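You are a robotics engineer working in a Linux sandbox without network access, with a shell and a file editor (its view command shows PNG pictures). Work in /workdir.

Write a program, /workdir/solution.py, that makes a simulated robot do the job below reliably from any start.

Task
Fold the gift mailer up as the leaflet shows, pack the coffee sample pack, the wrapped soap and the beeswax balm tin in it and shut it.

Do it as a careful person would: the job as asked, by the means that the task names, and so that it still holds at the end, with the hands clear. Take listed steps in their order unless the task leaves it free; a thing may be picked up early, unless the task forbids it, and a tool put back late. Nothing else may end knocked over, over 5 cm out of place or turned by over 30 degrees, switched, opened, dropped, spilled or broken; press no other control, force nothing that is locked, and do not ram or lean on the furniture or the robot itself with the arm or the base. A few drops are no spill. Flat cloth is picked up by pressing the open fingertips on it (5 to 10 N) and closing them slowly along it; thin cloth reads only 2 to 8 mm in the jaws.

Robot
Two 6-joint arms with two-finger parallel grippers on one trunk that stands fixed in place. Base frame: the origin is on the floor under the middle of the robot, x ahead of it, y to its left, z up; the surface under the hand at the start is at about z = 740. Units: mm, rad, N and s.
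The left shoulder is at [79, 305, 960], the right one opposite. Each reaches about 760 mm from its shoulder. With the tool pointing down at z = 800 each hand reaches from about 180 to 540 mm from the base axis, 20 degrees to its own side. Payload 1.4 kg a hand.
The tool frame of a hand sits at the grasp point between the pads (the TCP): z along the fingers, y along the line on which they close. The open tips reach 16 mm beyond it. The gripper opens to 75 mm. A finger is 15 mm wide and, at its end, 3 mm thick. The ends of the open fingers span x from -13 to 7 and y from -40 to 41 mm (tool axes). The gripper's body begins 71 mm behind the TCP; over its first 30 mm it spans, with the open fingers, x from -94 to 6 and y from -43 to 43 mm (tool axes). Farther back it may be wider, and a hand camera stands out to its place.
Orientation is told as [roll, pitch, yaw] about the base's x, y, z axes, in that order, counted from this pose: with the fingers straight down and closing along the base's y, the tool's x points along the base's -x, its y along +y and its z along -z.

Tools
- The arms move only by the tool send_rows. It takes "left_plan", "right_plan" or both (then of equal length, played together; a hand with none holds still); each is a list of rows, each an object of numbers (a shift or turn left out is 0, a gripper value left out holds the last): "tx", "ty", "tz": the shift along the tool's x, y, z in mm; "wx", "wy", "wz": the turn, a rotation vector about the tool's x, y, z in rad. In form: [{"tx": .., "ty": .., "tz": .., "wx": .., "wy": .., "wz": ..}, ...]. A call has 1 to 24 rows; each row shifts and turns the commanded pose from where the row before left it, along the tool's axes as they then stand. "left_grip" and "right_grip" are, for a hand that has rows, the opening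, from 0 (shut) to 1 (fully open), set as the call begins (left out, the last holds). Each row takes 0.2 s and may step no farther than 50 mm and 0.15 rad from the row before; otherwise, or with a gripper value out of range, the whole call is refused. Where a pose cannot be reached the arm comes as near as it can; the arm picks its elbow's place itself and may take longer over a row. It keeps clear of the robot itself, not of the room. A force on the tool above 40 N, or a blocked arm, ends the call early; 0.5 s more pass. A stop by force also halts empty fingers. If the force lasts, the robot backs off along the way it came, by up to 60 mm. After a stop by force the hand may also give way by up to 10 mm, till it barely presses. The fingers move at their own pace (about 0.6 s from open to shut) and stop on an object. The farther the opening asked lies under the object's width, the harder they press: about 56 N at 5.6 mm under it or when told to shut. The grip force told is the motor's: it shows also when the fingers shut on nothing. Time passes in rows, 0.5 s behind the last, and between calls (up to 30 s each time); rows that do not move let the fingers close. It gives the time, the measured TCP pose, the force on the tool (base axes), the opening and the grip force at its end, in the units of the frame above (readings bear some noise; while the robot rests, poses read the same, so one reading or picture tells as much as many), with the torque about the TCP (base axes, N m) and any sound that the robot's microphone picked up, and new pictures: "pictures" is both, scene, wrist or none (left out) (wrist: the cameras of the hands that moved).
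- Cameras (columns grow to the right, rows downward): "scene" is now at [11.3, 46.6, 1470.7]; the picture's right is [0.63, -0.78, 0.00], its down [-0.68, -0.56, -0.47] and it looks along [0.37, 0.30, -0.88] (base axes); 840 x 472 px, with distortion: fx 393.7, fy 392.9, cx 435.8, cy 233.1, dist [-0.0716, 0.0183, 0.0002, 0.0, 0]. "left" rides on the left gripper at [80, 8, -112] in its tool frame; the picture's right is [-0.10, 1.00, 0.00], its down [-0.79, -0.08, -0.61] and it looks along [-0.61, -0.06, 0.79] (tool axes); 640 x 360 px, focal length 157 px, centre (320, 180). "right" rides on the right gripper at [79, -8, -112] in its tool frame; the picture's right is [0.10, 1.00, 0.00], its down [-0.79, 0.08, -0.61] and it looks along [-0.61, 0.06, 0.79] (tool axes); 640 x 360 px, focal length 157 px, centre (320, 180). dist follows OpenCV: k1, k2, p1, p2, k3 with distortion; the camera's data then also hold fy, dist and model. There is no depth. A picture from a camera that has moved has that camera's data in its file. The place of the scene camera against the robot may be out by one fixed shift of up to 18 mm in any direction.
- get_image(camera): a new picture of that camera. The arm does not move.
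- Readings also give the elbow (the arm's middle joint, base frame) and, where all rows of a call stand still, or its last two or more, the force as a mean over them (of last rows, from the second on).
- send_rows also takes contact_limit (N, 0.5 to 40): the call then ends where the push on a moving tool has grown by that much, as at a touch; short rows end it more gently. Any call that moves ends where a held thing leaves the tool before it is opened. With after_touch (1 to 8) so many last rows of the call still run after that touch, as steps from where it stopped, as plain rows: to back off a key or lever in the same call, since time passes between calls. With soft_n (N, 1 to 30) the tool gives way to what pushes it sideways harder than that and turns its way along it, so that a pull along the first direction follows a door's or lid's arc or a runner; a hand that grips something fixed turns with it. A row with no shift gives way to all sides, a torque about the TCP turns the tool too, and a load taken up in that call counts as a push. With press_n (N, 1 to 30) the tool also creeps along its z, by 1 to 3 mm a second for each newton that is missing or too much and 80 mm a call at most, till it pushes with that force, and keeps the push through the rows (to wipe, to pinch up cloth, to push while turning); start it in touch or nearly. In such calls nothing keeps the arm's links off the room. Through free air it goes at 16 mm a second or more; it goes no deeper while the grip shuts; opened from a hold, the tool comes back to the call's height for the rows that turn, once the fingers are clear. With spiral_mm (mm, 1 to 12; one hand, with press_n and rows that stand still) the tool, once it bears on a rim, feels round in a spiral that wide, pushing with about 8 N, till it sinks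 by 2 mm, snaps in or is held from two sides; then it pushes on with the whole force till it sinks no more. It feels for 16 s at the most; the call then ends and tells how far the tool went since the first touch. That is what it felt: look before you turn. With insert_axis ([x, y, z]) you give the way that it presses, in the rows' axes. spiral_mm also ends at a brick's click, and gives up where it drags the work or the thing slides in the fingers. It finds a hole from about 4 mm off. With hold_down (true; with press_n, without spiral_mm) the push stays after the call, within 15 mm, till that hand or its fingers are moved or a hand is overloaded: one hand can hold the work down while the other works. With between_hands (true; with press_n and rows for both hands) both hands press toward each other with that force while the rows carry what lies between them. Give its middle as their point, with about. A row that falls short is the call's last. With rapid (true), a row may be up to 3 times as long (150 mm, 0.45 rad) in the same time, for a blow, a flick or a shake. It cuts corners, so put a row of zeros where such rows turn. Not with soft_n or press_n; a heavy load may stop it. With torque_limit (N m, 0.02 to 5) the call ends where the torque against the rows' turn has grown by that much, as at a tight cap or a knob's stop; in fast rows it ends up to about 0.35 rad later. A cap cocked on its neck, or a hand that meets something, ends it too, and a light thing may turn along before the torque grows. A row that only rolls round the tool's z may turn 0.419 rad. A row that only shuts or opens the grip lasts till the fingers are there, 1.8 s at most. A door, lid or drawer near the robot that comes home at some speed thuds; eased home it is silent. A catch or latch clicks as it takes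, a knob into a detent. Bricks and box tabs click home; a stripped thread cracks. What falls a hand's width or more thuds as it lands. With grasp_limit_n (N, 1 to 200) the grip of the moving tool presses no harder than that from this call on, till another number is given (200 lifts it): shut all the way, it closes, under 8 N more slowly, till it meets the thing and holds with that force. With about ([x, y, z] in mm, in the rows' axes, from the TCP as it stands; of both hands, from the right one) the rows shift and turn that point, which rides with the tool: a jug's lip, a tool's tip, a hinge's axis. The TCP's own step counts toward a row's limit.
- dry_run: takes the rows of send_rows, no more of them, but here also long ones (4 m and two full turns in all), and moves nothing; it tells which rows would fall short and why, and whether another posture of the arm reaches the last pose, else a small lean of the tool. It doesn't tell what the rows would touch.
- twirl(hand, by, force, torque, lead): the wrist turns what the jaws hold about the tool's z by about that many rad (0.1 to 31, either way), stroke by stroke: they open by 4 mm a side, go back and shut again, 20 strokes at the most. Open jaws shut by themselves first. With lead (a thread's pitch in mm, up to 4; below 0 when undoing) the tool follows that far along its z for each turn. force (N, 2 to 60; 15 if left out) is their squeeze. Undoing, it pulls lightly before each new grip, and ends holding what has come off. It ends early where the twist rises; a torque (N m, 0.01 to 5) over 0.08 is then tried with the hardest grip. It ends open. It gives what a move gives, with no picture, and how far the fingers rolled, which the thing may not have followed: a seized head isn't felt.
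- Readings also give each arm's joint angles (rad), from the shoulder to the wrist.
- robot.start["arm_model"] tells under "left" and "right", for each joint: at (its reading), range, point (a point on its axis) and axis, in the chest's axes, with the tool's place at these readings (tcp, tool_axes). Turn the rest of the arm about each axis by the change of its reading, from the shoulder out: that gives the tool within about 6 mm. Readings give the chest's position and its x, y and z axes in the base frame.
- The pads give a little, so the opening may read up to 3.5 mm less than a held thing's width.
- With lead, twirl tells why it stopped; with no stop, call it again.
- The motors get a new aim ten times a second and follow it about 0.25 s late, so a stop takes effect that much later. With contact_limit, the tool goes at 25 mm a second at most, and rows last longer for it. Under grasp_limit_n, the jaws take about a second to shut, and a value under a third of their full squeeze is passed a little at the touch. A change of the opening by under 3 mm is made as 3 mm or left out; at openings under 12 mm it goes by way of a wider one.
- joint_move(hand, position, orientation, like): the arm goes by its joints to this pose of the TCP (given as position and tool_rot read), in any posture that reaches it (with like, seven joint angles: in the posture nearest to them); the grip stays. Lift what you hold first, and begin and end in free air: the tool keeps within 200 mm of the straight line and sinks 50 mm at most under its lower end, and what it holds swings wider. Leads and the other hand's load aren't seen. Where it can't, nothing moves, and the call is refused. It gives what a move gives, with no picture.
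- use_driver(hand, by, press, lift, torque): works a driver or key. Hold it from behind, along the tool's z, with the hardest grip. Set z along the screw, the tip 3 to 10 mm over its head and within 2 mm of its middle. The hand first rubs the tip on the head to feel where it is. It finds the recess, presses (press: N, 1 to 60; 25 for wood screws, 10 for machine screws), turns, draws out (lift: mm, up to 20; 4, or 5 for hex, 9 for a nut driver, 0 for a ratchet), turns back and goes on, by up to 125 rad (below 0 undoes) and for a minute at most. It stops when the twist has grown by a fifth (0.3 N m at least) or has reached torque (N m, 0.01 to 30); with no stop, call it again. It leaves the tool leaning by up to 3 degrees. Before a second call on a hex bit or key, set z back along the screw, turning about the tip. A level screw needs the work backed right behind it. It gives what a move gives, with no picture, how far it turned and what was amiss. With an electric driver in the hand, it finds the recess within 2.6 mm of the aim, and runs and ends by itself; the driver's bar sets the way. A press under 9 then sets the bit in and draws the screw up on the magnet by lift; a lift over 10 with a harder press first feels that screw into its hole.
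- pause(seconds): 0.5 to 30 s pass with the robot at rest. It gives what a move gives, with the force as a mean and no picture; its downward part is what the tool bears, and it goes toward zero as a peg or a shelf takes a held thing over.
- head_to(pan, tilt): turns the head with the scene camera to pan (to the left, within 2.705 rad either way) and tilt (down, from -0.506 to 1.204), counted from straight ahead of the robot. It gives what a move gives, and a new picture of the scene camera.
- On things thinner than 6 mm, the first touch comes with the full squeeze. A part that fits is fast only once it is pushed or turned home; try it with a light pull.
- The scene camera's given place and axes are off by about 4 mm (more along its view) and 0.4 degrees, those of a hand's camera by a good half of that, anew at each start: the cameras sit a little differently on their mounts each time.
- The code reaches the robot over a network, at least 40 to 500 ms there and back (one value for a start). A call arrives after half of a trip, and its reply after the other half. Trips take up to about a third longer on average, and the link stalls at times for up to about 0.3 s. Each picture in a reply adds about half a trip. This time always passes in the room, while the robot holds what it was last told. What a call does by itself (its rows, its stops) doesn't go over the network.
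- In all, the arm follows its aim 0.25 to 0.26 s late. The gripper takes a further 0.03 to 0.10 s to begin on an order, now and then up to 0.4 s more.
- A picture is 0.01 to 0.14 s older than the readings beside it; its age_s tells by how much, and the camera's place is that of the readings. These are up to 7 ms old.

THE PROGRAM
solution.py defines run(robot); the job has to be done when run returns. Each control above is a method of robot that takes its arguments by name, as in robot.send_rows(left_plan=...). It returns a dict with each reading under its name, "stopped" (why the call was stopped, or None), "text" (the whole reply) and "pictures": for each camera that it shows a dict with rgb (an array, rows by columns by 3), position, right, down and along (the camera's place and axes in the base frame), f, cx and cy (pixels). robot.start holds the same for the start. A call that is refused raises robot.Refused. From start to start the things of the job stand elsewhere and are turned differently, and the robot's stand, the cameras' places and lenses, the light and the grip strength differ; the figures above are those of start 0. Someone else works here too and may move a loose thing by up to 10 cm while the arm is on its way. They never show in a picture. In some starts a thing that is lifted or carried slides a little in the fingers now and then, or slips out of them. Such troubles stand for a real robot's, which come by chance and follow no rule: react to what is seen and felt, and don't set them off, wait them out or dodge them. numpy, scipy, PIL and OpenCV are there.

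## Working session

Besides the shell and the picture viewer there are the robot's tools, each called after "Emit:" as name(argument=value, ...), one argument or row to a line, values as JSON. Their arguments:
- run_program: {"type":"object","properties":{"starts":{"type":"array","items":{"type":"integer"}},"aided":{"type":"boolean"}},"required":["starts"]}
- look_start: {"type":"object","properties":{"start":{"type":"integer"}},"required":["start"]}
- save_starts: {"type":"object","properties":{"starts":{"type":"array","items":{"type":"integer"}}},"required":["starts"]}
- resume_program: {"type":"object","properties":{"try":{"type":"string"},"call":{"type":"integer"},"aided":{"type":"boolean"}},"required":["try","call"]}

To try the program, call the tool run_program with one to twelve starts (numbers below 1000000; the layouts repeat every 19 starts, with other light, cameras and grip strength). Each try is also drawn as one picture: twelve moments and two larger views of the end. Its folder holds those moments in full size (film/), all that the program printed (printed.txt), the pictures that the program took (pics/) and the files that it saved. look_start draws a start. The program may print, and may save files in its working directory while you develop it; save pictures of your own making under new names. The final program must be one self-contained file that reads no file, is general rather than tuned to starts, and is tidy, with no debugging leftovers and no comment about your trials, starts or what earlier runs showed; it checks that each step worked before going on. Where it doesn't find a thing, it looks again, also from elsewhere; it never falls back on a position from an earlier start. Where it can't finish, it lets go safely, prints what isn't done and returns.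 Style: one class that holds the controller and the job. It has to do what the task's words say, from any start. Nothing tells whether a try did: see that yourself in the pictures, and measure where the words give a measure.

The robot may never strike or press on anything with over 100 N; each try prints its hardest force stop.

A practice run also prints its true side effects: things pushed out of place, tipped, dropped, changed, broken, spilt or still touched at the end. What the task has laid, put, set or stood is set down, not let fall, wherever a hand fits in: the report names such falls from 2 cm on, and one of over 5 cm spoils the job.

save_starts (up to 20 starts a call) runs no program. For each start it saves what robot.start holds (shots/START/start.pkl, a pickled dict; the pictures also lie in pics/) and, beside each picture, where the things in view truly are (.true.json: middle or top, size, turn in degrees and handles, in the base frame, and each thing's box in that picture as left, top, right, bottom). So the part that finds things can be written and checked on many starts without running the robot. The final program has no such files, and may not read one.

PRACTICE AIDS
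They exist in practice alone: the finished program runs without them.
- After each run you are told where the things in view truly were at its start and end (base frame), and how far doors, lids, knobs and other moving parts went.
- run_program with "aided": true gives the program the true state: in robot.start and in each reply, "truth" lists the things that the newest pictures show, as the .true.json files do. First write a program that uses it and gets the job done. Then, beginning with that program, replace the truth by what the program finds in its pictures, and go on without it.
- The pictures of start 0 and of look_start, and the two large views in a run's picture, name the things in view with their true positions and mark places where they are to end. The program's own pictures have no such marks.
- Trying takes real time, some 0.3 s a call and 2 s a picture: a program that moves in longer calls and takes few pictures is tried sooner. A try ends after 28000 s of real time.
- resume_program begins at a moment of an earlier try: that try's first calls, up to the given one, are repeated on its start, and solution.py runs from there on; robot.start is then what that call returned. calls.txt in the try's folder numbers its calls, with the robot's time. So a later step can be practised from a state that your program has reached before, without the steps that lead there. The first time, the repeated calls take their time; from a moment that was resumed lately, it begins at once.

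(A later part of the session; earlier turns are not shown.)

```bash
cd /workdir && f(){ grep -v '^drag' runs/085_start$1/dev.txt | sed 's/box \[[^]]*\] err \[[^]]*\]//' | cut -c1-135 | sed -n "$2"; }; echo S2; f 2 '/checkpoint 2/,$p' | head -24; echo S8; f 8 '/checkpoint 2/,$p' | head -22; echo S12;  f 12 '/checkpoint 3/,$p' | head -40; echo S16; f 16 '/checkpoint 1/,/checkpoint 2/p'
```

```text
S2
== checkpoint 2 127  fw=25 tf=25
 look 129 l 1.00  
 look 133 r 0.99  
 look 140 l 0.98  lfe=-2(-6) rfe=-2(-7)
 survey 154 0.98  fw=83 bw=76 tf=26 
== checkpoint 3 154  fw=83 bw=76 tf=26
 look 157 l 0.99  
 survey 167 0.99  tf=26 
 look 169 l 0.99  
 look 173 r 0.98  
 look 180 r 0.89  
 survey 190 0.79  tf=26 rfe=76 
 look 193 l 0.64  fw=79(82) bw=67(76)
 survey 203 0.84  tf=26 
 look 205 l 0.93  bw=67(76)
 look 210 r 0.66  bw=67(76) rbe=13(9)
 survey 220 0.75  tf=26 rfe=76 
 look 222 l 0.90  bw=60(76)
 look 227 r 0.60  bw=60(76)
 survey 237 0.75  tf=26 rfe=73 
 look 239 l 0.88  bw=60(75)
 look 244 r 0.66  bw=60(75)
 survey 254 0.75  tf=26 rfe=70 
NOT DONE could not fold in the right ears
S8
== checkpoint 2 120  fw=25 tf=26
 look 122 l 1.00  
 look 126 r 0.98  
 look 133 l 0.99  
 survey 147 0.96  fw=85 bw=50 tf=26 
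 look 150 l 0.96  
 survey 160 0.96  fw=82 bw=48 tf=26 
 look 162 l 0.92  
 look 166 r 0.99  bw=43(49)
 look 173 l 0.78  bw=37(49) l=-2(3) tf=22(26) lfe=-13(-8) rfe=-13(-8)
 survey 188 0.98  fw=86 bw=78 tf=22 lfe=-6 rfe=-6(-2) 
== checkpoint 3 188  fw=86 bw=78 tf=22 lfe=-6 rfe=-6(-2)
 look 191 l 0.97  rfe=-6(-2)
 survey 202 0.99  tf=22 lfe=-6 rfe=-6 
 look 204 l 0.92  
 look 208 r 0.97  
 look 215 r 0.97  
 survey 226 0.73  tf=22 lfe=-6 
 look 228 l 0.80  bw=64(78)
 look 233 r 0.62  bw=64(78) rbe=68(64)
 survey 244 0.74  tf=22 lfe=-6 rfe=82 
 look 246 l 0.77  bw=60(78) rbe=69(66)
S12
== checkpoint 3 92  fw=84 bw=79 tf=24
 look 95 l 0.98  
 survey 106 0.99  tf=24 
 look 108 l 0.92  
 look 112 r 0.98  
 look 119 r 0.63  
 survey 130 0.80  tf=24 rfe=75 
== checkpoint 4 130  tf=24 rfe=75
 look 132 r 0.83  bw=72(78)
 look 136 l 0.97  bw=72(78)
 look 143 l 0.61  bw=72(78)
 survey 154 0.80  tf=24 lfe=83 lbe=80(84) rfe=75 
== checkpoint 5 154  tf=24 lfe=83 lbe=80(84) rfe=75
 look 156 r 0.91  bw=72(77)
 look 164 l 0.98  
 look 171 l 0.94  low=9(12) lwt=5(0) liw=4(0)
!! 185 ['heard: click']
lock [-87.   -2.9   4.8] 9.5 1.6
 survey 196 0.89  tf=24 low=90 lwt=82 liw=97 rfe=75 
== checkpoint 6 196  tf=24 low=90 lwt=82 liw=97 rfe=75
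 look 198 l 0.99  
 look 206 r 0.81  
 look 213 r 0.73  row=10(13) rwt=5(-0) riw=5(0)
lock [94.   1.2  4.5] 9.0 0.4
lock [93.7  1.   4.6] 8.3 1.1
lock [94.   1.1  4.5] 8.8 0.8
lock [94.3  0.3  4.7] 9.5 0.3
 survey 261 0.87  tf=24 low=90 lwt=82 liw=97 rfe=78(89) row=3(-2) rwt=28(83) riw=-1(97) 
 look 264 l 0.99  rfe=78(89) rbe=68(90)
 survey 275 0.95  tf=24 low=90 lwt=82 liw=97 rfe=78(89) rbe=68(90) rwt=28(83) riw=-1(97) 
 look 277 l 0.97  rwt=28(83) riw=-1(97)
 look 286 r 0.75  row=3(-2) rwt=28(84) riw=-1(97)
 look 292 r 0.70  rbe=68(90) rwt=28(84) riw=-1(97)
lock [88.9  1.6  6. ] 8.7 0.2
lock [88.5  2.5  5.6] 9.5 0.0
lock [89.8  1.6  5.5] 9.4 0.1
lock [94.7 -0.   5.7] 8.8 0.1
 survey 340 0.88  tf=24 low=90 lwt=82 liw=97 rfe=77(89) rbe=63(90) row=3(-1) rwt=28(83) riw=-0(97) 
 look 342 l 0.97  rwt=28(83) riw=-0(97)
 look 351 r 0.77  row=3(-2) rwt=28(84) riw=-0(97)
S16
== checkpoint 1 92  fw=25
 look 94 l 1.00  
tips [-21.1 190.3   2.7] [-21.  252.1  -0. ]
edge 46.89999999999998 49.0 14.2
 look 104 l 0.99  
 survey 108 0.98  fw=25 tf=15 
 look 110 l 1.00  
tips [-22.7 191.1   3.5] [-22.9 252.9   0.5]
edge 46.89999999999998 43.3 15.2
 look 121 l 1.00  tf=39(35)
 survey 125 0.98  fw=25 tf=39(36) 
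== checkpoint 2 125  fw=25 tf=39(36)
```

```bash
cd /workdir && ls && wc -l src/*.py && cat src/a_head.py src/b_kin.py
```

```text
L.py
cam.py
dry.py
dv.py
e1.py
e10.py
e2.py
e3.py
e4.py
e5.py
e6.py
e7.py
e8.py
e9.py
err.py
err2.py
fit0.py
fitguard.py
fr.py
fr2.py
fs.py
g.sh
geo.py
guard.npy
guard_data.pkl
kin.py
kin17.pkl
lay.py
lib0.py
lib1.py
mk.py
mont.py
off.py
old
pics
plot.py
runs
shots
show.py
solution.py
src
start0
t1.py
t10.py
t11.py
t12.py
t13.py
t14.py
t15.py
t16.py
t17.py
t18.py
t19.py
t2.py
t20.py
t21.py
t22.py
t23.py
t24.py
t25.py
t26.py
t27.py
t3.py
t4.py
t5.py
t6.py
t7.py
t8.py
t9.py
tk.py
v
x
y
  194 src/a_head.py
  124 src/b_kin.py
  246 src/c_sight.py
  147 src/d_find.py
   52 src/dev.py
  150 src/e_motion.py
  167 src/f_place.py
  208 src/g_fold.py
   95 src/h_pack.py
  127 src/i_shut.py
   59 src/y_job.py
 1569 total
"""Folds the gift mailer, packs the three goods and shuts the lid. Units: mm, N, s and, unless told, degrees."""
import itertools

import cv2
import numpy as np
from scipy.spatial.transform import Rotation

HANDS = ('left', 'right')
JOINTS = [0, 1, 3, 4, 5, 6]                          # the readings' third joint is a dummy
STIFFNESS = np.array([80., 80, 80, 10, 10, 10])      # N m per rad
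PLATFORM = (155, 880)                                # x and z of the front edge of the robot's own platform
TABLE = 740.
CARD = 2.7
TIP = 16.
MAP = (550, 100, 4.)                                 # middle of the map of the table, and size of its cells
X, Y, UP = np.eye(3)
AXES = [np.array(v) / np.linalg.norm(v) for v in itertools.product((-1, 0, 1), repeat=3) if any(v)]

# The blank, in its own frame: x to the right, y towards the lid, z up from the table.
# name: (parent, point on the crease, crease axis, outline)
EAR = [(85.3, 100), (105, 98.5), (130.3, 83.2), (130.3, 55.8), (126, 51.8), (85.3, 51.8)]
WING = [(77.5, 105), (88, 107), (97, 112.5), (106, 122.5), (114, 133.5), (122, 146), (122, 174.8), (77.5, 190.7)]
PANELS = {
    'base': (None, (0, 0), (1, 0), [(-88.2, -49), (88.2, -49), (88.2, 49), (-88.2, 49)]),
    'front wall': ('base', (0, -49), (-1, 0), [(85.3, -49), (85.3, -101.7), (10.3, -101.7), (7.2, -94.5), (0, -91.5),
                                               (-7.2, -94.5), (-10.3, -101.7), (-85.3, -101.7), (-85.3, -49)]),
    'back wall': ('base', (0, 49), (1, 0), [(85.3, 49), (85.3, 101.9), (-85.3, 101.9), (-85.3, 49)]),
    'lid': ('back wall', (0, 101.9), (1, 0), [(78, 101.9), (78, 196.8), (-78, 196.8), (-78, 101.9)]),
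    'tuck flap': ('lid', (0, 196.8), (1, 0), [(73, 196.8), (73, 227), (70, 235), (63, 241), (54, 243.7), (-54, 243.7),
                                              (-63, 241), (-70, 235), (-73, 227), (-73, 196.8)]),
    **{f'{side} {name}': (parent.format(side), (s * x, 0), (0, -s), [(s * u, v) for u, v in outline])
       for side, s in (('left', -1), ('right', 1)) for name, parent, x, outline in (
           ('front ear', 'front wall', 85, [(u, -v) for u, v in EAR]),
           ('back ear', 'back wall', 85, EAR),
           ('lid wing', 'lid', 77.5, WING),
           ('outer wall', 'base', 88.2, [(88.2, -49.8), (141.4, -49.8), (141.4, 49.8), (88.2, 49.8)]),
           ('wall top', '{} outer wall', 141.4, [(141.4, -45.8), (148.1, -45.5), (148.1, 45.5), (141.4, 45.8)]),
           ('inner wall', '{} wall top', 148.1, [(148.1, -45.5), (200, -43.2), (200, 43.2), (148.1, 45.5)]))}}
CREASES = list(PANELS)[1:]

# Colours are told as tones: brightness, red over blue and green over blue, on a log scale.
KRAFT = np.array([0, .65, .55])
THICK = 17.                                          # height of each of the goods
BOARD = (260, 110, 8)
# name: (length and width, weights and bias that take its tones to 1 and others to 0, place in the mailer)
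GOODS = {'coffee sample pack': ((70, 45), (-.35, 2.5, -2.9, -.35), (-44, 6)),
         'wrapped soap': ((54, 36), (0, -2.5, 5, -2.4), (49, 8)),
         'beeswax balm tin': ((40, 40), (1.2, -3, -3, 3.9), (4, -2))}

# Poses (x, y, yaw) of the mailer at which the arms reach all that a stage needs: the best one, the least and the most;
# and places round the mailer, as x + iy, where the fingers come down to the table in that stage.
STATIONS = {'walls': ((375, 180, 7), (345, 150, 1), (395, 270, 11), (30 - 125j,)),
            'sides': ((405, 205, -84), (380, 175, -92), (425, 265, -80), (-225, 225)),
            'packing': ((408, 105, -81), (395, 70, -86), (425, 170, -74), (-30 - 60j, 30 - 60j))}

# What is estimated from the pictures, with the spread that it has at first.
UNKNOWNS = {
    'box': [10, 10, 4],                              # x, y and yaw of the mailer's base
    'table': [2],                                    # how far the table's top lies above TABLE
    'left': [1.8] * 6, 'right': [1.8] * 6,           # true joint angles less their readings
    'scene camera': [9, 9, 9, .4, .4, .4],           # shift and turn of each camera, in its own axes
    'left camera': [1.3, 1.3, 2, .2, .2, .2], 'right camera': [1.3, 1.3, 2, .2, .2, .2],
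    **{name: [.3] for name in CREASES}}
ENDS = np.cumsum([len(spreads) for spreads in UNKNOWNS.values()])
SLOT = {name: slice(end - len(UNKNOWNS[name]), end) for name, end in zip(UNKNOWNS, ENDS)}

# Spheres (link, x, y, z, radius) round the arm in its neutral posture, from the TCP.
NEUTRAL = np.array([0, 0, np.pi / 2, np.pi / 2, np.pi / 2, 0])
SPHERES = np.array([
    [5, -91, 0, 123, 8], [5, -42, -1, 122, 4], [5, 44, 0, 156, 34], [5, 12, 47, 2, 6], [5, 21, 47, 27, 3],
    [5, -1, 59, 59, 7], [5, 59, 67, 59, 3], [5, 88, 57, 57, 9], [5, -1, 30, 94, 2], [5, 93, 15, 96, 5],
    [5, 10, -36, -18, 7], [5, -9, -33, 9, 5], [5, 9, -65, 61, 4], [5, 37, -47, 50, 5], [5, 86, -59, 60, 9],
    [5, 6, -40, 88, 2], [5, 89, -23, 74, 8], [4, 85, -1, 164, 30], [3, 115, -1, 161, 32], [3, 113, -1, 183, 33],
    [3, 53, -1, 224, 48], [2, 57, 23, 247, 26], [2, 41, -1, 236, 45], [2, -14, -6, 225, 28], [2, -64, 4, 234, 29],
    [2, -153, -3, 240, 26]], float)
# Corners, in tool axes, of the +y finger when it is shut and of the gripper's body.
FINGER = np.array([(x, y, z) for z, back, thick in ((16, -5, 3), (-34, -49, 18), (-50, -94, 24), (-71, -94, 28))
                   for x in (7, back) for y in (0, thick)], float)
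BODY = np.array([(x, y, z) for x in (7, -94) for y in (-50, 50) for z in (-71, -150)], float)
BRACKET = np.array([(x, y, z) for x in (7, 105) for y in (-28, 28) for z in (-85, -140)], float)


def vec(*v):
    return np.array(v, float)


def unit(v):
    return v / np.maximum(np.linalg.norm(v, axis=-1, keepdims=True), 1e-9)


def capped(v, most):
    return v * min(1, most / max(np.linalg.norm(v), 1e-9))


def sin(degrees):
    return np.sin(np.radians(degrees))


def cos(degrees):
    return np.cos(np.radians(degrees))


def rotation(axis, angle):
    """Rotation matrix about a unit axis, by an angle in rad."""
    k = np.array([[0, -axis[2], axis[1]], [axis[2], 0, -axis[0]], [-axis[1], axis[0], 0]])
    return np.eye(3) + np.sin(angle) * k + (1 - np.cos(angle)) * k @ k


def turned(axis, degrees):
    return rotation(axis, np.radians(degrees))


def rotvec(matrix):
    return Rotation.from_matrix(matrix).as_rotvec()


def attitude(camera, lean_x=0., lean_y=0.):
    """Axes of a tool that points down, its camera towards that bearing, its top leaning so along x and y."""
    lean = Rotation.from_rotvec(np.radians([-lean_y, lean_x, 0])).as_matrix()
    return lean @ turned(UP, camera) @ np.diag([1., -1, -1])


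def facing(side, outward, forward):
    """Axes of a tool whose camera is at the mailer's front and whose top leans so to that side and to the front."""
    return attitude(270, side * outward, -forward)


def hands(side):
    """The hand that works on that side of the mailer (1: right, -1: left), and the other one."""
    return HANDS[::-side]


def arc(x, end, angle, radius):
    """A point of the front (end -1) or back wall (end 1), so far from its crease, when it is raised to this angle."""
    return vec(x, end * (49 + radius * cos(angle)), CARD / 2 + radius * sin(angle))


def panel_frames(angles):
    """Rotation and shift that take each panel from the flat blank to where these crease angles put it."""
    frames = {'base': (np.eye(3), np.zeros(3))}
    for name in CREASES:
        parent, point, axis, _ = PANELS[name]
        turn, shift = frames[parent]
        pivot = vec(*point, CARD / 2)
        fold = turned(vec(*axis, 0), angles.get(name, 0.))
        frames[name] = turn @ fold, shift + turn @ (pivot - fold @ pivot)
    return frames


def project(camera, points):
    """Pixels and depths of points in the base frame."""
    local = (points - camera['place']) @ camera['axes'].T
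    flat = local[..., :2] / np.maximum(local[..., 2:], 1)
    square = np.minimum((flat ** 2).sum(-1, keepdims=True), 3)
    k1, k2 = camera['dist'][:2]
    return flat * (1 + k1 * square + k2 * square ** 2) * camera['focal'] + camera['centre'], local[..., 2]


def onto(camera, points, height):
    """Where the camera's rays through the points meet the level plane at that height."""
    rays = points - camera['place']
    return camera['place'] + rays * (height - camera['place'][2]) / np.minimum(rays[..., 2:], -1)


def peak(scores):
    """The highest of a square array's values, and its place counted from the middle."""
    index = np.unravel_index(scores.argmax(), scores.shape)
    return scores[index], np.array(index) - len(scores) // 2


def rectangle(length, width):
    """Its corners, as complex numbers."""
    return np.array([complex(x * length, y * width) / 2 for x in (-1, 1) for y in (-1, 1)])


def paint(image, points, value):
    """Fills the hull of points whose real part is the row and whose imaginary part is the column."""
    cv2.fillConvexPoly(image, cv2.convexHull(np.int32(np.c_[points.imag, points.real] * 16)), value, shift=4)


def sampled(image, pixels):
    """The image's values at a two-dimensional array of pixels."""
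    return cv2.remap(image, pixels.astype(np.float32), None, cv2.INTER_LINEAR, borderMode=cv2.BORDER_REPLICATE)


PARKED = {'left': (vec(230, 540, 1010), attitude(225, -12, -12)),
          'right': (vec(230, -520, 1010), attitude(135, -12, 12))}
WATCHING = {'left': (vec(370, 440, 995), attitude(180, -8)), 'right': (vec(370, -70, 995), attitude(180, -8))}


class Setback(Exception):
    """Something went wrong; the step may be tried again."""


class MailerJob:
    """Drives the arms and does the job. Poses are those of a fingertip, in the frame of the mailer's base."""

    def __init__(self, robot):
        self.robot = robot
        self.reading = robot.start
        self.chain = {hand: self.read_chain(robot.start['arm_model'][hand]) for hand in HANDS}
        for hand in HANDS:
            self.chain[hand]['neutral'] = self.forward(hand, NEUTRAL)
        self.mount = {hand: self.read_mount(hand) for hand in HANDS}
        self.aim = {hand: self.joints(hand) for hand in HANDS}  # commanded joint angles
        self.state = np.zeros(ENDS[-1])
        self.covariance = np.diag(np.concatenate(list(UNKNOWNS.values())) ** 2)
        self.random = np.random.default_rng(0)
        self.trace_blank()
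        self.cast = {}                                          # what each camera adds to the tones
        self.goods = {}                                         # middle of each one's top, and bearing of its length
        self.board = self.free = None
        self.clicks = 0
        self.locked = set()                                     # side walls that have clicked

    # ---- What is known

    def __getitem__(self, name):
        values = self.state[SLOT[name]]
        return values[0] if len(values) == 1 else values.copy()

    def expect(self, name, value, spread):
        """Forgets what was known of an unknown and takes it to lie near this value."""
        self.state[SLOT[name]] = value
        self.covariance[SLOT[name]] = self.covariance[:, SLOT[name]] = 0
        self.doubt(name, spread)

    def doubt(self, name, spread):
        index = np.arange(len(self.state))[SLOT[name]]
        self.covariance[index, index] += np.square(spread)

    def frames(self):
        return panel_frames({name: self[name] for name in CREASES})

    def heading(self):
        return turned(UP, self['box'][2])

    def to_world(self, point):
        return vec(*self['box'][:2], TABLE + self['table']) + np.asarray(point, float) @ self.heading().T

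    def to_box(self, point):
        return (np.asarray(point, float) - self.to_world((0, 0, 0))) @ self.heading()

    # ---- Kinematics

    def read_chain(self, model):
        chest = vec(0, 0, self.reading['chest position'][2])
        axes = np.array(model['axis'], float)[JOINTS]
        u, _, v = np.linalg.svd(np.array(model['tool_axes']).T)
        return dict(at=np.array(model['at'])[JOINTS], limits=np.array(model['range'])[JOINTS],
                    points=np.array(model['point'])[JOINTS] + chest, tcp=np.array(model['tcp']) + chest,
                    axes=unit(axes), tool=u @ v)

    def read_mount(self, hand):
        """Place and axes of a hand's camera in its tool frame."""
        tcp, tool = self.forward(hand, self.joints(hand))[:2]
        picture = self.reading['pictures'][hand]
        return (picture['position'] - tcp) @ tool, np.array([picture[k] for k in ('right', 'down', 'along')]) @ tool

    def forward(self, hand, q):
        """TCP, tool axes, and a point on and the direction of every joint axis."""
        chain = self.chain[hand]
        turn, shift, points, axes = np.eye(3), np.zeros(3), [], []
        for point, axis, change in zip(chain['points'], chain['axes'], q - chain['at']):
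            points.append(turn @ point + shift)
            axes.append(turn @ axis)
            step = rotation(axis, change)
            turn, shift = turn @ step, shift + turn @ (point - step @ point)
        return turn @ chain['tcp'] + shift, turn @ chain['tool'], np.array(points), np.array(axes)

    def inverse(self, hand, tcp, tool):
        """Joint angles for a pose, elbow up, and how many degrees are left to the nearest limit (below 0: too far)."""
        origin, _, points, axes = self.chain[hand]['neutral']
        middle = vec(points[5, 0], points[0, 1], points[4, 2])          # where the last two axes meet
        wrist = tcp - tool @ ((origin - middle) * (-1, 1, -1)) - points[0]
        bearing = np.arctan2(wrist[1], wrist[0])
        back = rotation(UP, -bearing)
        wrist, tool = back @ wrist + points[0], back @ tool
        pitch, swing = np.arctan2(-tool[0, 2], -tool[2, 2]), np.arcsin(np.clip(tool[1, 2], -1, 1))
        spin = rotation(X, -swing) @ rotation(Y, -pitch) @ tool
        upper, fore, span, last = (complex(v[2], v[0]) for v in (
            points[2] - points[1], points[3] - points[2], wrist - points[1], middle - points[3]))
        span -= last * np.exp(1j * pitch)
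        cosine = (abs(span) ** 2 - abs(upper) ** 2 - abs(fore) ** 2) / (2 * abs(upper) * abs(fore))
        elbow = np.arccos(np.clip(cosine, -1, 1)) - np.angle(fore / upper)
        shoulder = np.angle(span / (upper + fore * np.exp(1j * elbow)))
        q = NEUTRAL + vec(bearing * axes[0, 2], shoulder, elbow, pitch - shoulder - elbow, swing * axes[4, 0],
                          np.arctan2(-spin[0, 1], spin[1, 1]) * axes[5, 2])
        limits = self.chain[hand]['limits']
        return q, min(np.degrees(np.minimum(q - limits[:, 0], limits[:, 1] - q).min()), 200 * (.98 - cosine))

    def joints(self, hand):
        """The joint angles as they read, from the finer reading of the tool's pose."""
        tool = Rotation.from_euler('xyz', self.reading[hand + '_tool_rot']).as_matrix() @ np.diag([-1., 1, -1])
        return self.inverse(hand, np.array(self.reading[hand + '_position']), tool)[0]

    def posture(self, hand):
        """The joint angles as they truly are."""
        return self.joints(hand) + np.radians(self[hand])

    def spheres(self, hand, q):
        origin, _, points, axes = self.chain[hand]['neutral']
        turn, shift, centres = np.eye(3), np.zeros(3), np.zeros((len(SPHERES), 3))
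        for link, (point, axis, change) in enumerate(zip(points, axes, q - NEUTRAL)):
            step = rotation(axis, change)
            turn, shift = turn @ step, shift + turn @ (point - step @ point)
            mine = SPHERES[:, 0] == link
            centres[mine] = (origin + SPHERES[mine, 1:4]) @ turn.T + shift
        return centres

    def arm_gap(self, left, right):
        distance = np.linalg.norm(self.spheres('left', left)[:, None] - self.spheres('right', right), axis=2)
        return (distance - SPHERES[:, 4] - SPHERES[:, 4][:, None]).min()

    def platform_gap(self, hand, q):
        centres = self.spheres(hand, q)
        return (np.linalg.norm(np.maximum(centres[:, [0, 2]] - PLATFORM, 0), axis=1) - SPHERES[:, 4]).min()
```

```bash
cd /workdir && cat src/c_sight.py src/d_find.py
```

```text
    # ---- Seeing the mailer

    def trace_blank(self):
        """Maps the panels of the flat blank and sets points along their outlines."""
        self.panel_map = np.full((1024, 1024), -1, np.int8)
        for index, (*_, outline) in enumerate(PANELS.values()):
            cv2.fillPoly(self.panel_map, [np.int32(np.round(np.array(outline) * 2 + 512))], index)
        names, rim = list(PANELS), []
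        for index, (name, (parent, _, _, outline)) in enumerate(PANELS.items()):
            corners = np.array(outline, float)
            for a, b in zip(corners, np.roll(corners, -1, 0)):
                normal = unit((b - a)[::-1] * (1, -1))
                normal *= -np.sign(cv2.pointPolygonTest(np.float32(corners), tuple((a + b) / 2 + normal), True))
                count = int(np.linalg.norm(b - a) / 5 + .3)
                for point in a + np.outer(np.arange(count) + .5, b - a) / max(count, 1):
                    beyond = self.panel_at(point + 1.2 * normal)
                    joined = beyond >= 0 and (names[beyond] == parent or PANELS[names[beyond]][0] == name)
                    rim.append((*point, *normal, index, beyond if joined else -1))
        self.rim = np.array(rim)
        self.carried = np.eye(len(names), dtype=bool)           # [panel, crease]: does the crease move the panel?
        for index, name in enumerate(names[1:], 1):
            self.carried[index] |= self.carried[names.index(PANELS[name][0])]

    def panel_at(self, points):
        cells = np.clip(np.round(points * 2 + 512), 0, 1023).astype(int)
        return self.panel_map[cells[..., 1], cells[..., 0]]

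    def shoot(self, name):
        """Takes a picture and prepares it for fitting."""
        return self.develop(name, self.robot.get_image(camera=name)['pictures'][name])

    def develop(self, name, picture):
        shot = dict(name=name, rgb=picture['rgb'], place=np.array(picture['position'], float),
                    axes=np.array([picture[k] for k in ('right', 'down', 'along')], float),
                    focal=vec(picture['f'], picture.get('fy', picture['f'])), centre=vec(picture['cx'], picture['cy']),
                    dist=picture.get('dist', (0, 0)))
        if name in HANDS:
            place, axes = self.mount[name]
            tool = shot['axes'].T @ axes
            shot['q'] = self.inverse(name, shot['place'] - tool @ place, tool)[0]
        logs = np.log(cv2.GaussianBlur(picture['rgb'].astype(np.float32), (0, 0), .7) + 10)
        shot['tones'] = logs @ np.float32([[.4, 1.3, 0], [.5, 0, 2], [.1, -1.3, -2]]) - self.cast.get(name, 0)
        shot['slopes'] = [cv2.Sobel(shot['tones'], -1, *order, scale=1 / 8) for order in ((1, 0), (0, 1))]
        shot['hidden'] = self.arm_mask(self.corrected(shot))
        return shot

    def balance(self, shot):
        """Learns a camera's colour cast from the flat blank."""
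        camera = self.corrected(shot)
        pixels = project(camera, self.to_world([[(x, y, CARD) for x in range(-60, 61, 10) for y in range(-80, 200, 10)]]))[0]
        shown = cv2.remap(1 - camera['hidden'], np.float32(pixels), None, cv2.INTER_NEAREST) > 0
        if shot['name'] not in self.cast and shown.sum() > 60 and self['back wall'] < 30:
            self.cast[shot['name']] = np.float32(np.median(sampled(shot['tones'], pixels)[shown], 0) - KRAFT)
            shot['tones'] -= self.cast[shot['name']]

    def corrected(self, shot):
        """The picture with its camera where that is thought to be."""
        name, place, axes = shot['name'], shot['place'], shot['axes']
        if name in HANDS:
            tcp, tool = self.forward(name, shot['q'] + np.radians(self[name]))[:2]
            place, axes = tcp + tool @ self.mount[name][0], self.mount[name][1] @ tool.T
        shift, turn = self[name + ' camera'].reshape(2, 3)
        return dict(shot, place=place + shift @ axes, axes=Rotation.from_rotvec(np.radians(turn)).as_matrix().T @ axes)

    def arm_mask(self, camera):
        """Where the robot itself shows in a picture."""
        mask = np.zeros(camera['rgb'].shape[:2], np.uint8)
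        parts = [np.array([(x, y, PLATFORM[1]) for x in (0, PLATFORM[0] + 8) for y in (-380, 380)])]
        for hand in HANDS:
            q = self.posture(hand)
            tcp, tool = self.forward(hand, q)[:2]
            finger = FINGER + Y * self.reading[hand + '_opening'] / 2
            own = [finger[:8], finger[4:], finger[:8] * (1, -1, 1), finger[4:] * (1, -1, 1), BODY]
            parts += [tcp + part @ tool.T for part in own + [BRACKET] * (hand != camera['name'])]
            if hand != camera['name']:
                large = SPHERES[:, 4] > 20
                for pixel, depth, radius in zip(*project(camera, self.spheres(hand, q)[large]), SPHERES[large, 4]):
                    if depth > 60:
                        cv2.circle(mask, np.int32(pixel), int(1.3 * radius * camera['focal'][0] / depth), 1, -1)
        for part in parts[camera['name'] in HANDS:]:
            pixels, depth = project(camera, part)
            if (depth > 15).sum() > 2:
                cv2.fillConvexPoly(mask, cv2.convexHull(np.int32(pixels[depth > 15])), 1)
        return cv2.dilate(mask, np.ones((7, 7), np.uint8))

    def first_hit(self, eye, points, frames, spared):
        """How far behind each point the ray from the eye first meets a panel other than the spared one."""
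        rays = points - eye
        nearest = np.full(len(points), np.inf)
        for index, (turn, shift) in enumerate(frames.values()):
            origin, ray = (eye - shift) @ turn, rays @ turn
            for face in (0, CARD):
                reach = (face - origin[2]) / (ray[:, 2] + 1e-9)
                hit = (self.panel_at(origin[:2] + reach[:, None] * ray[:, :2]) == index) & (reach > 0)
                nearest = np.where(hit & (spared != index), np.minimum(nearest, reach), nearest)
        return (nearest - 1) * np.linalg.norm(rays, axis=1)

    def edges(self, camera):
        """The points of the card's edges that this camera should see."""
        frames = self.frames()
        eye = self.to_box(camera['place'])
        panel, joined = self.rim[:, 4:].T.astype(int)
        turns, shifts = (np.array(part) for part in zip(*frames.values()))
        middle = np.einsum('nij,nj->ni', turns[panel, :, :2], self.rim[:, :2]) + shifts[panel]
        outward = np.einsum('nij,nj->ni', turns[panel, :, :2], self.rim[:, 2:4])
        face = turns[panel, :, 2]
        middle += face * CARD / 2
        view = unit(eye - middle)
        side = np.sign((face * view).sum(1, keepdims=True))
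        other = turns[joined, :, 2]
        bend = (face * other).sum(1)
        corner = (joined >= 0) & ((other * view).sum(1) * side[:, 0] > .1) & (bend > -.5)   # both faces show
        near = middle + side * np.where(corner[:, None], (face + other) / np.maximum(1 + bend, .5)[:, None], face) * CARD / 2
        far = middle - side * face * CARD / 2
        cut = (joined < 0) & ((outward * view).sum(1) > .1)                                  # the cut edge shows
        kept = ~corner | ((bend < .85) & (panel < joined))
        points, face_points = np.r_[near[kept], far[cut]], np.r_[near[kept], near[cut]]
        outward, face, view, panel = (np.r_[a[kept], a[cut]] for a in (outward, face, view, panel))
        inner = np.r_[(corner | cut)[kept], np.zeros(cut.sum(), bool)]
        along = np.cross(face, outward)
        across = unit(np.cross(along, view))
        across *= np.sign((across * outward).sum(1, keepdims=True))
        behind = self.first_hit(eye, points + 3 * across, frames, panel)
        seen = (self.first_hit(eye, points, frames, panel) > -2) & (inner | (behind > 4))
        world, ahead, beside, on_face = (self.to_world(p) for p in (points, points + along, points + across, face_points - 4 * outward))
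        pixels, depth = project(camera, world)
        tangent = project(camera, ahead)[0] - pixels
        normal = unit(tangent[:, ::-1] * (1, -1))
        normal *= np.sign(((project(camera, beside)[0] - pixels) * normal).sum(1, keepdims=True))
        height, width = camera['hidden'].shape
        cells = np.clip(np.round(pixels), 0, (width - 1, height - 1)).astype(int)
        seen &= (depth > 30) & (pixels > 4).all(1) & (pixels < (width - 5, height - 5)).all(1)
        seen &= camera['hidden'][cells[:, 1], cells[:, 0]] == 0
        weight = np.clip(np.linalg.norm(tangent, axis=1) * 5 / 4, 0, 1) * np.where(inner | np.isfinite(behind), .6, 1)
        crowd = np.exp(-((pixels[:, None] - pixels[seen]) ** 2).sum(2) / 8) @ weight[seen]
        weight /= np.maximum(crowd / 1.4, 1)                    # edges that fall together count once
        inset = ((project(camera, on_face)[0] - pixels) * normal).sum(1)
        return dict(points=world[seen], along=(ahead - world)[seen], pixels=pixels[seen], normal=normal[seen], panel=panel[seen],
                    weight=weight[seen], inset=inset[seen], outer=(~inner & np.isinf(behind))[seen])

    def edge_slopes(self, camera, edges):
        """How many pixels each point moves across its edge for a unit change of each unknown."""
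        points, name = edges['points'], camera['name']
        pull = np.stack([((project(camera, points + step / 2)[0] - project(camera, points - step / 2)[0])
                          * edges['normal']).sum(1) for step in np.eye(3)], 1)
        twist = np.cross(points, pull)

        def about(axes, pivots):
            return np.radians(twist @ axes.T - pull @ np.cross(axes, pivots).T)

        slopes = np.zeros((len(points), len(self.state)))
        slopes[:, SLOT['box']] = np.c_[pull[:, :2], about(UP[None], self.to_world((0, 0, 0)))]
        slopes[:, SLOT['table']] = pull[:, 2:]
        slopes[:, SLOT[name + ' camera']] = -np.c_[pull @ camera['axes'].T, about(camera['axes'], camera['place'])]
        if name in HANDS:
            _, _, pivots, axes = self.forward(name, camera['q'] + np.radians(self[name]))
            slopes[:, SLOT[name]] = -about(axes, pivots)
        frames = self.frames()
        axes = np.array([frames[crease][0] @ vec(*PANELS[crease][2], 0) for crease in CREASES]) @ self.heading().T
        pivots = self.to_world([frames[c][0] @ vec(*PANELS[c][1], CARD / 2) + frames[c][1] for c in CREASES])
        slopes[:, -len(CREASES):] = about(axes, pivots) * self.carried[edges['panel'], 1:]
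        return slopes

    def cardness(self, tones):
        """Near 1 for the colours of kraft card, near 0 for others."""
        warm, yellow = tones[..., 1], tones[..., 2]
        share = yellow / np.maximum(warm, .1)
        return (np.clip((warm - .15) / .2, 0, 1) * np.clip((2.2 - warm) / .4, 0, 1)
                * np.clip((share - .5) / .15, 0, 1) * np.clip((1.35 - share) / .15, 0, 1))

    def evidence(self, camera, edges, offsets):
        """For each point and offset across its edge, how much the picture looks like the card's edge there (0 to 1)."""
        normal = edges['normal'][:, None]
        line = edges['pixels'][:, None] + offsets[:, None] * normal
        du, dv = (sampled(slope, line) for slope in camera['slopes'])
        across = np.linalg.norm(du * normal[..., :1] + dv * normal[..., 1:], axis=2)
        along = np.linalg.norm(du * normal[..., 1:] - dv * normal[..., :1], axis=2)
        strength = np.maximum(across - .7 * along - .008, 0)
        inside = sampled(camera['tones'], line + np.minimum(edges['inset'], -1.5)[:, None, None] * normal)
        crest = across / (cv2.dilate(across, np.ones((1, 9), np.uint8)) + 1e-6)
        contrast = np.linalg.norm(inside - sampled(camera['tones'], line + 2.5 * normal), axis=2)
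        apart = np.where(edges['outer'][:, None], np.clip(contrast / .2, .2, 1), 1)     # a crease is no outline
        return strength / (strength + .03) * crest ** 2 * self.cardness(inside) * apart

    def fit(self, shots):
        """Moves the estimate so that the card's edges lie on those in the pictures.
        Tells how much they speak for it, and the share of the edges that match."""
        prior = self.state.copy()
        spreads, basis = np.linalg.eigh(self.covariance)
        root = basis * np.sqrt(np.maximum(spreads, 0))
        change = np.zeros(len(prior))                           # in units of the spread
        for reach, blur in ((45, 3), (16, 1.5), (4, .7), (2.5, .5), (2, .5)):
            offsets = np.arange(-reach, reach + .1, .5)
            slopes, evidence, weight = [], [], []
            for camera in map(self.corrected, shots):
                edges = self.edges(camera)
                if len(edges['weight']) > 5:
                    slopes.append(self.edge_slopes(camera, edges) @ root)
                    evidence.append(self.evidence(camera, edges, offsets))
                    weight.append(edges['weight'])
            if not slopes:
                return 0, 0
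            slopes, evidence, weight = (np.concatenate(part) for part in (slopes, evidence, weight))
            if reach > 5:
                change = change + self.likeliest(slopes, evidence, weight, change, blur)
            else:
                change, information = self.nearest(slopes, evidence, weight, change, offsets, blur)
            self.state = prior + root @ change
        self.covariance = root @ np.linalg.inv(information) @ root.T
        matches = evidence.max(1)
        return weight @ (np.minimum(matches, .6) - .3) - change @ change / 8, np.average(matches > .3, weights=weight)

    def likeliest(self, slopes, evidence, weight, change, blur):
        """Searches widely, by drawing guesses and narrowing in on the best of them."""
        kernel = np.exp(-(np.arange(-12, 13) / 2 / blur) ** 2 / 2)
        padded = np.pad(evidence, ((0, 0), (13, 13)))
        table = np.max([k * padded[:, i:i + evidence.shape[1] + 2] for i, k in enumerate(kernel)], 0)
        _, sizes, basis = np.linalg.svd(slopes / np.sqrt(len(slopes)), full_matrices=False)
        basis = basis[sizes > .3 * blur]
        if not len(basis):
            return 0
        moves, start = np.float32(2 * basis @ slopes.T), basis @ change
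        rows = np.arange(len(table)) * table.shape[1]
        guesses = 1.3 * self.random.normal(size=(3000, len(basis))) - start
        guesses[0] = 0
        for _ in range(7):
            cells = np.clip(np.float32(guesses) @ moves + table.shape[1] / 2, 0, table.shape[1] - 1).astype(int)
            score = .5 * table.ravel()[cells + rows] @ weight - ((guesses + start) ** 2).sum(1) / 2
            best = guesses[np.argsort(-score)[:40]]
            picks = best[self.random.integers(40, size=(3, 700))]
            guesses = np.r_[best, picks[0] + .5 * (picks[1] - picks[2])]
        return best[0] @ basis

    def nearest(self, slopes, evidence, weight, change, offsets, blur):
        """Least squares on the edge that lies nearest to each point."""
        peak = (evidence * np.exp(-(offsets / offsets[-1]) ** 2)).argmax(1)
        window = evidence ** 2 * (np.abs(offsets - offsets[peak, None]) < 1.1)
        target = window @ offsets / (window.sum(1) + 1e-9)
        weight = weight * evidence[np.arange(len(peak)), peak] * .25
        step = np.zeros(len(change))
        for _ in range(4):
            trust = weight / (1 + ((target - slopes @ step) / (2 * blur)) ** 2)
            information = slopes.T @ (slopes * trust[:, None]) + np.eye(len(change))
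            step = np.linalg.solve(information, slopes.T @ (trust * target) - change)
        return change + step, information


    # ---- Finding things

    def chart(self, camera, centre, reach, step):
        """A picture's tones on a level square round the centre, rows along x, and where the picture shows them."""
        ticks = np.arange(-reach, reach + 1) * step
        pixels, depth = project(camera, centre + ticks[:, None, None] * X + ticks[:, None] * Y)
        shown = cv2.remap(1 - camera['hidden'], np.float32(pixels), None, cv2.INTER_NEAREST) * (depth > 30)
        return sampled(camera['tones'], pixels), shown

    def search_mailer(self, shot, yaws, radius):
        """Slides the mailer's outline over the scene picture at these yaws and fits it at the best places."""
        step, half = 3., 88
        state, covariance = self.state.copy(), self.covariance.copy()
        camera, centre = self.corrected(shot), self.to_world((0, 0, CARD))
        tones, shown = self.chart(camera, centre, half + int(radius / step), step)
        slope = ((cv2.Sobel(tones, -1, 0, 1) + 1j * cv2.Sobel(tones, -1, 1, 0)) ** 2).sum(2) / 64
        size = np.sqrt(np.abs(slope))
        slope *= cv2.erode(shown, np.ones((3, 3))) / (size + 1e-6) / (size + .04)
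        feature = cv2.GaussianBlur(np.float32(np.dstack([slope.real, slope.imag])), (0, 0), 1.3)
        guesses = []
        for yaw in yaws:
            self.state[SLOT['box']] = *centre[:2], yaw
            edges = self.edges(dict(camera, hidden=0 * camera['hidden']))
            low = edges['points'][:, 2] < TABLE + 70
            here, ahead = ((onto(camera, points[low], centre[2]) - centre)[:, :2]
                           for points in (edges['points'], edges['points'] + edges['along']))
            cells = np.clip(np.round(here / step).astype(int) + half, 0, 2 * half)
            normal = (unit(ahead - here) @ (1j, -1)) ** 2 * edges['weight'][low]
            template = np.zeros((2 * half + 1, 2 * half + 1, 2), np.float32)
            np.add.at(template, tuple(cells.T), np.c_[normal.real, normal.imag])
            score, place = peak(cv2.matchTemplate(feature, template, cv2.TM_CCORR))
            guesses.append((score, *(centre[:2] + step * place), yaw))
        guesses, fits = np.array(sorted(guesses, reverse=True))[:, 1:], []
        while len(guesses) and len(fits) < 3:
            self.state, self.covariance = state.copy(), covariance.copy()
            self.expect('box', guesses[0], (6, 6, 3))
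            fits.append((*self.fit([shot]), self.state, self.covariance))
            guesses = guesses[np.linalg.norm(guesses - guesses[0], axis=1) > 15]
        _, share, self.state, self.covariance = max(fits, key=lambda fit: fit[0])
        return share

    def look(self, *cameras, shift=1.5):
        """Brings the estimate up to date; shift is how far the mailer may have been moved since the last look."""
        shots = [self.shoot(name) for name in cameras]
        for name in HANDS:
            self.doubt(name, .15)
        if self.explain(shots, (shift, 20)) < .6:
            raise Setback('the mailer does not show where it should be')
        for shot in shots:
            self.balance(shot)
        return shots

    def explain(self, shots, shifts):
        """Fits the pictures, with ever more doubt about the mailer's place. Tells the share of edges that match."""
        state, covariance = self.state, self.covariance
        for shift in shifts:
            self.state, self.covariance = state.copy(), covariance.copy()
            self.doubt('box', (shift, shift, shift / 2))
            share = self.fit(shots)[1]
            if share >= .6:
                return share
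        self.state, self.covariance = state, covariance
        return share

    def reconsider(self, shots, creases):
        """Tries other angles for the creases, together and one by one, and keeps those that match the pictures best."""
        best = self.state.copy(), self.covariance.copy()
        record, share = np.add(self.fit(shots), (1, 0))
        fitted = self.state, self.covariance
        for group in [creases] * (len(creases) > 1) + [[crease] for crease in creases]:
            state, covariance = best
            for angle in (4, 22, 40, 58, 76, 94):
                self.state, self.covariance = state.copy(), covariance.copy()
                for crease in group:
                    self.expect(crease, angle, 8)
                prior = self.state.copy(), self.covariance.copy()
                result = self.fit(shots)
                if result[0] > record:
                    (record, share), best, fitted = result, prior, (self.state, self.covariance)
        self.state, self.covariance = fitted
        return share

    def survey(self, creases=()):
        """Takes the hands aside and finds out where the mailer is and how these creases stand."""
        self.park(WATCHING)
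        shots = [self.shoot(name) for name in ('scene',) + HANDS * bool(creases)]
        for hand in HANDS:
            self.doubt(hand, .15)
        state, covariance = self.state.copy(), self.covariance.copy()
        self.doubt('box', (12, 12, 6))
        if self.reconsider(shots, creases) < .7:
            self.state, self.covariance = state, covariance
            self.search_mailer(shots[0], self['box'][2] + np.arange(-180, 180, 4), 200)
            if self.reconsider(shots, creases) < .6:
                raise Setback('the mailer is not to be seen')

    def spot(self, name, shot, centre, radius, step):
        """Looks for one of the goods round the centre of its top. Tells how well, where and how turned it shows."""
        size, weights, _ = GOODS[name]
        is_round = size[0] == size[1]
        camera, half = self.corrected(shot), int(72 / step)
        seen, shown = self.chart(camera, centre, half + int(radius / step), step)
        likeness = np.float32(np.clip(seen @ weights[:3] + weights[3], 0, 1) * shown)
        likeness = cv2.morphologyEx(likeness, cv2.MORPH_CLOSE, np.ones((int(5 / step) * 2 + 1,) * 2))
        foot = (onto(camera, centre - THICK * UP, centre[2]) - centre) @ (1, 1j, 0)
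        outline = size[0] / 2 * np.exp(2j * np.pi * np.arange(32) / 32) if is_round else rectangle(*size)
        results = []
        for bearing in [0] if is_round else range(0, 180, 3):
            top = outline * np.exp(1j * np.radians(bearing))
            face, whole = np.zeros((2, 2 * half + 1, 2 * half + 1), np.float32)
            for mask, points in (face, top), (whole, np.r_[top, top + foot]):
                paint(mask, .96 * points / step + half * (1 + 1j), 1)
                mask[:] = cv2.GaussianBlur(mask, (0, 0), 1.5 / step)
            around = cv2.GaussianBlur(whole, (0, 0), 9 / step) * (1 - whole) ** 2
            score, place = peak(cv2.matchTemplate(likeness, face / face.sum() - around / around.sum(), cv2.TM_CCORR))
            results.append((score, *place, bearing))
        score, x, y, bearing = max(results)
        return score, centre + step * vec(x, y, 0), bearing

    def map_table(self, shot):
        """Finds the goods, their board and the leaflet, and maps how far each place of the table is from these."""
        centre, radius = vec(430, -30, TABLE + BOARD[2] + THICK), 330
        for name in sorted(GOODS, key=lambda name: -GOODS[name][1][2]):
            score, place, bearing = self.spot(name, shot, centre, radius, 2.)
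            if score < .6:
                raise Setback(f'the {name} is not to be seen')
            if not self.goods:
                centre, radius = place, 190
            self.goods[name] = place, bearing
        row = np.array([place @ (1, 1j, 0) for place, _ in self.goods.values()])
        first, last = row[list(np.unravel_index(np.abs(row - row[:, None]).argmax(), (3, 3)))]
        self.board = (first + last) / 2, (last - first) / abs(last - first)
        tones, shown = self.chart(self.corrected(shot), vec(*MAP[:2], TABLE), 150, MAP[2])
        grey = (tones[..., 1:] < .3).all(2) & (shown > 0)
        grey[:130] = False                                      # the robot's own arms are white, too
        white = np.uint8(grey & (tones[..., 0] > np.percentile(np.r_[tones[grey, 0], .4], 85) - .2))
        taken = np.zeros(white.shape, np.uint8)
        for outline in cv2.findContours(cv2.morphologyEx(white, cv2.MORPH_OPEN, np.ones((2, 2))), 0, 2)[0]:
            if cv2.contourArea(outline) > 1500:
                cv2.fillConvexPoly(taken, cv2.convexHull(outline), 1)
        paint(taken, self.cells(self.board[0] + self.board[1] * rectangle(BOARD[0] + 8, BOARD[1])), 1)
        inside, outside = (cv2.distanceTransform(part, cv2.DIST_L2, 5) for part in (taken, 1 - taken))
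        self.free = MAP[2] * (outside - inside)

    def cells(self, places):
        return (places - complex(*MAP[:2])) / MAP[2] + 150 * (1 + 1j)
```

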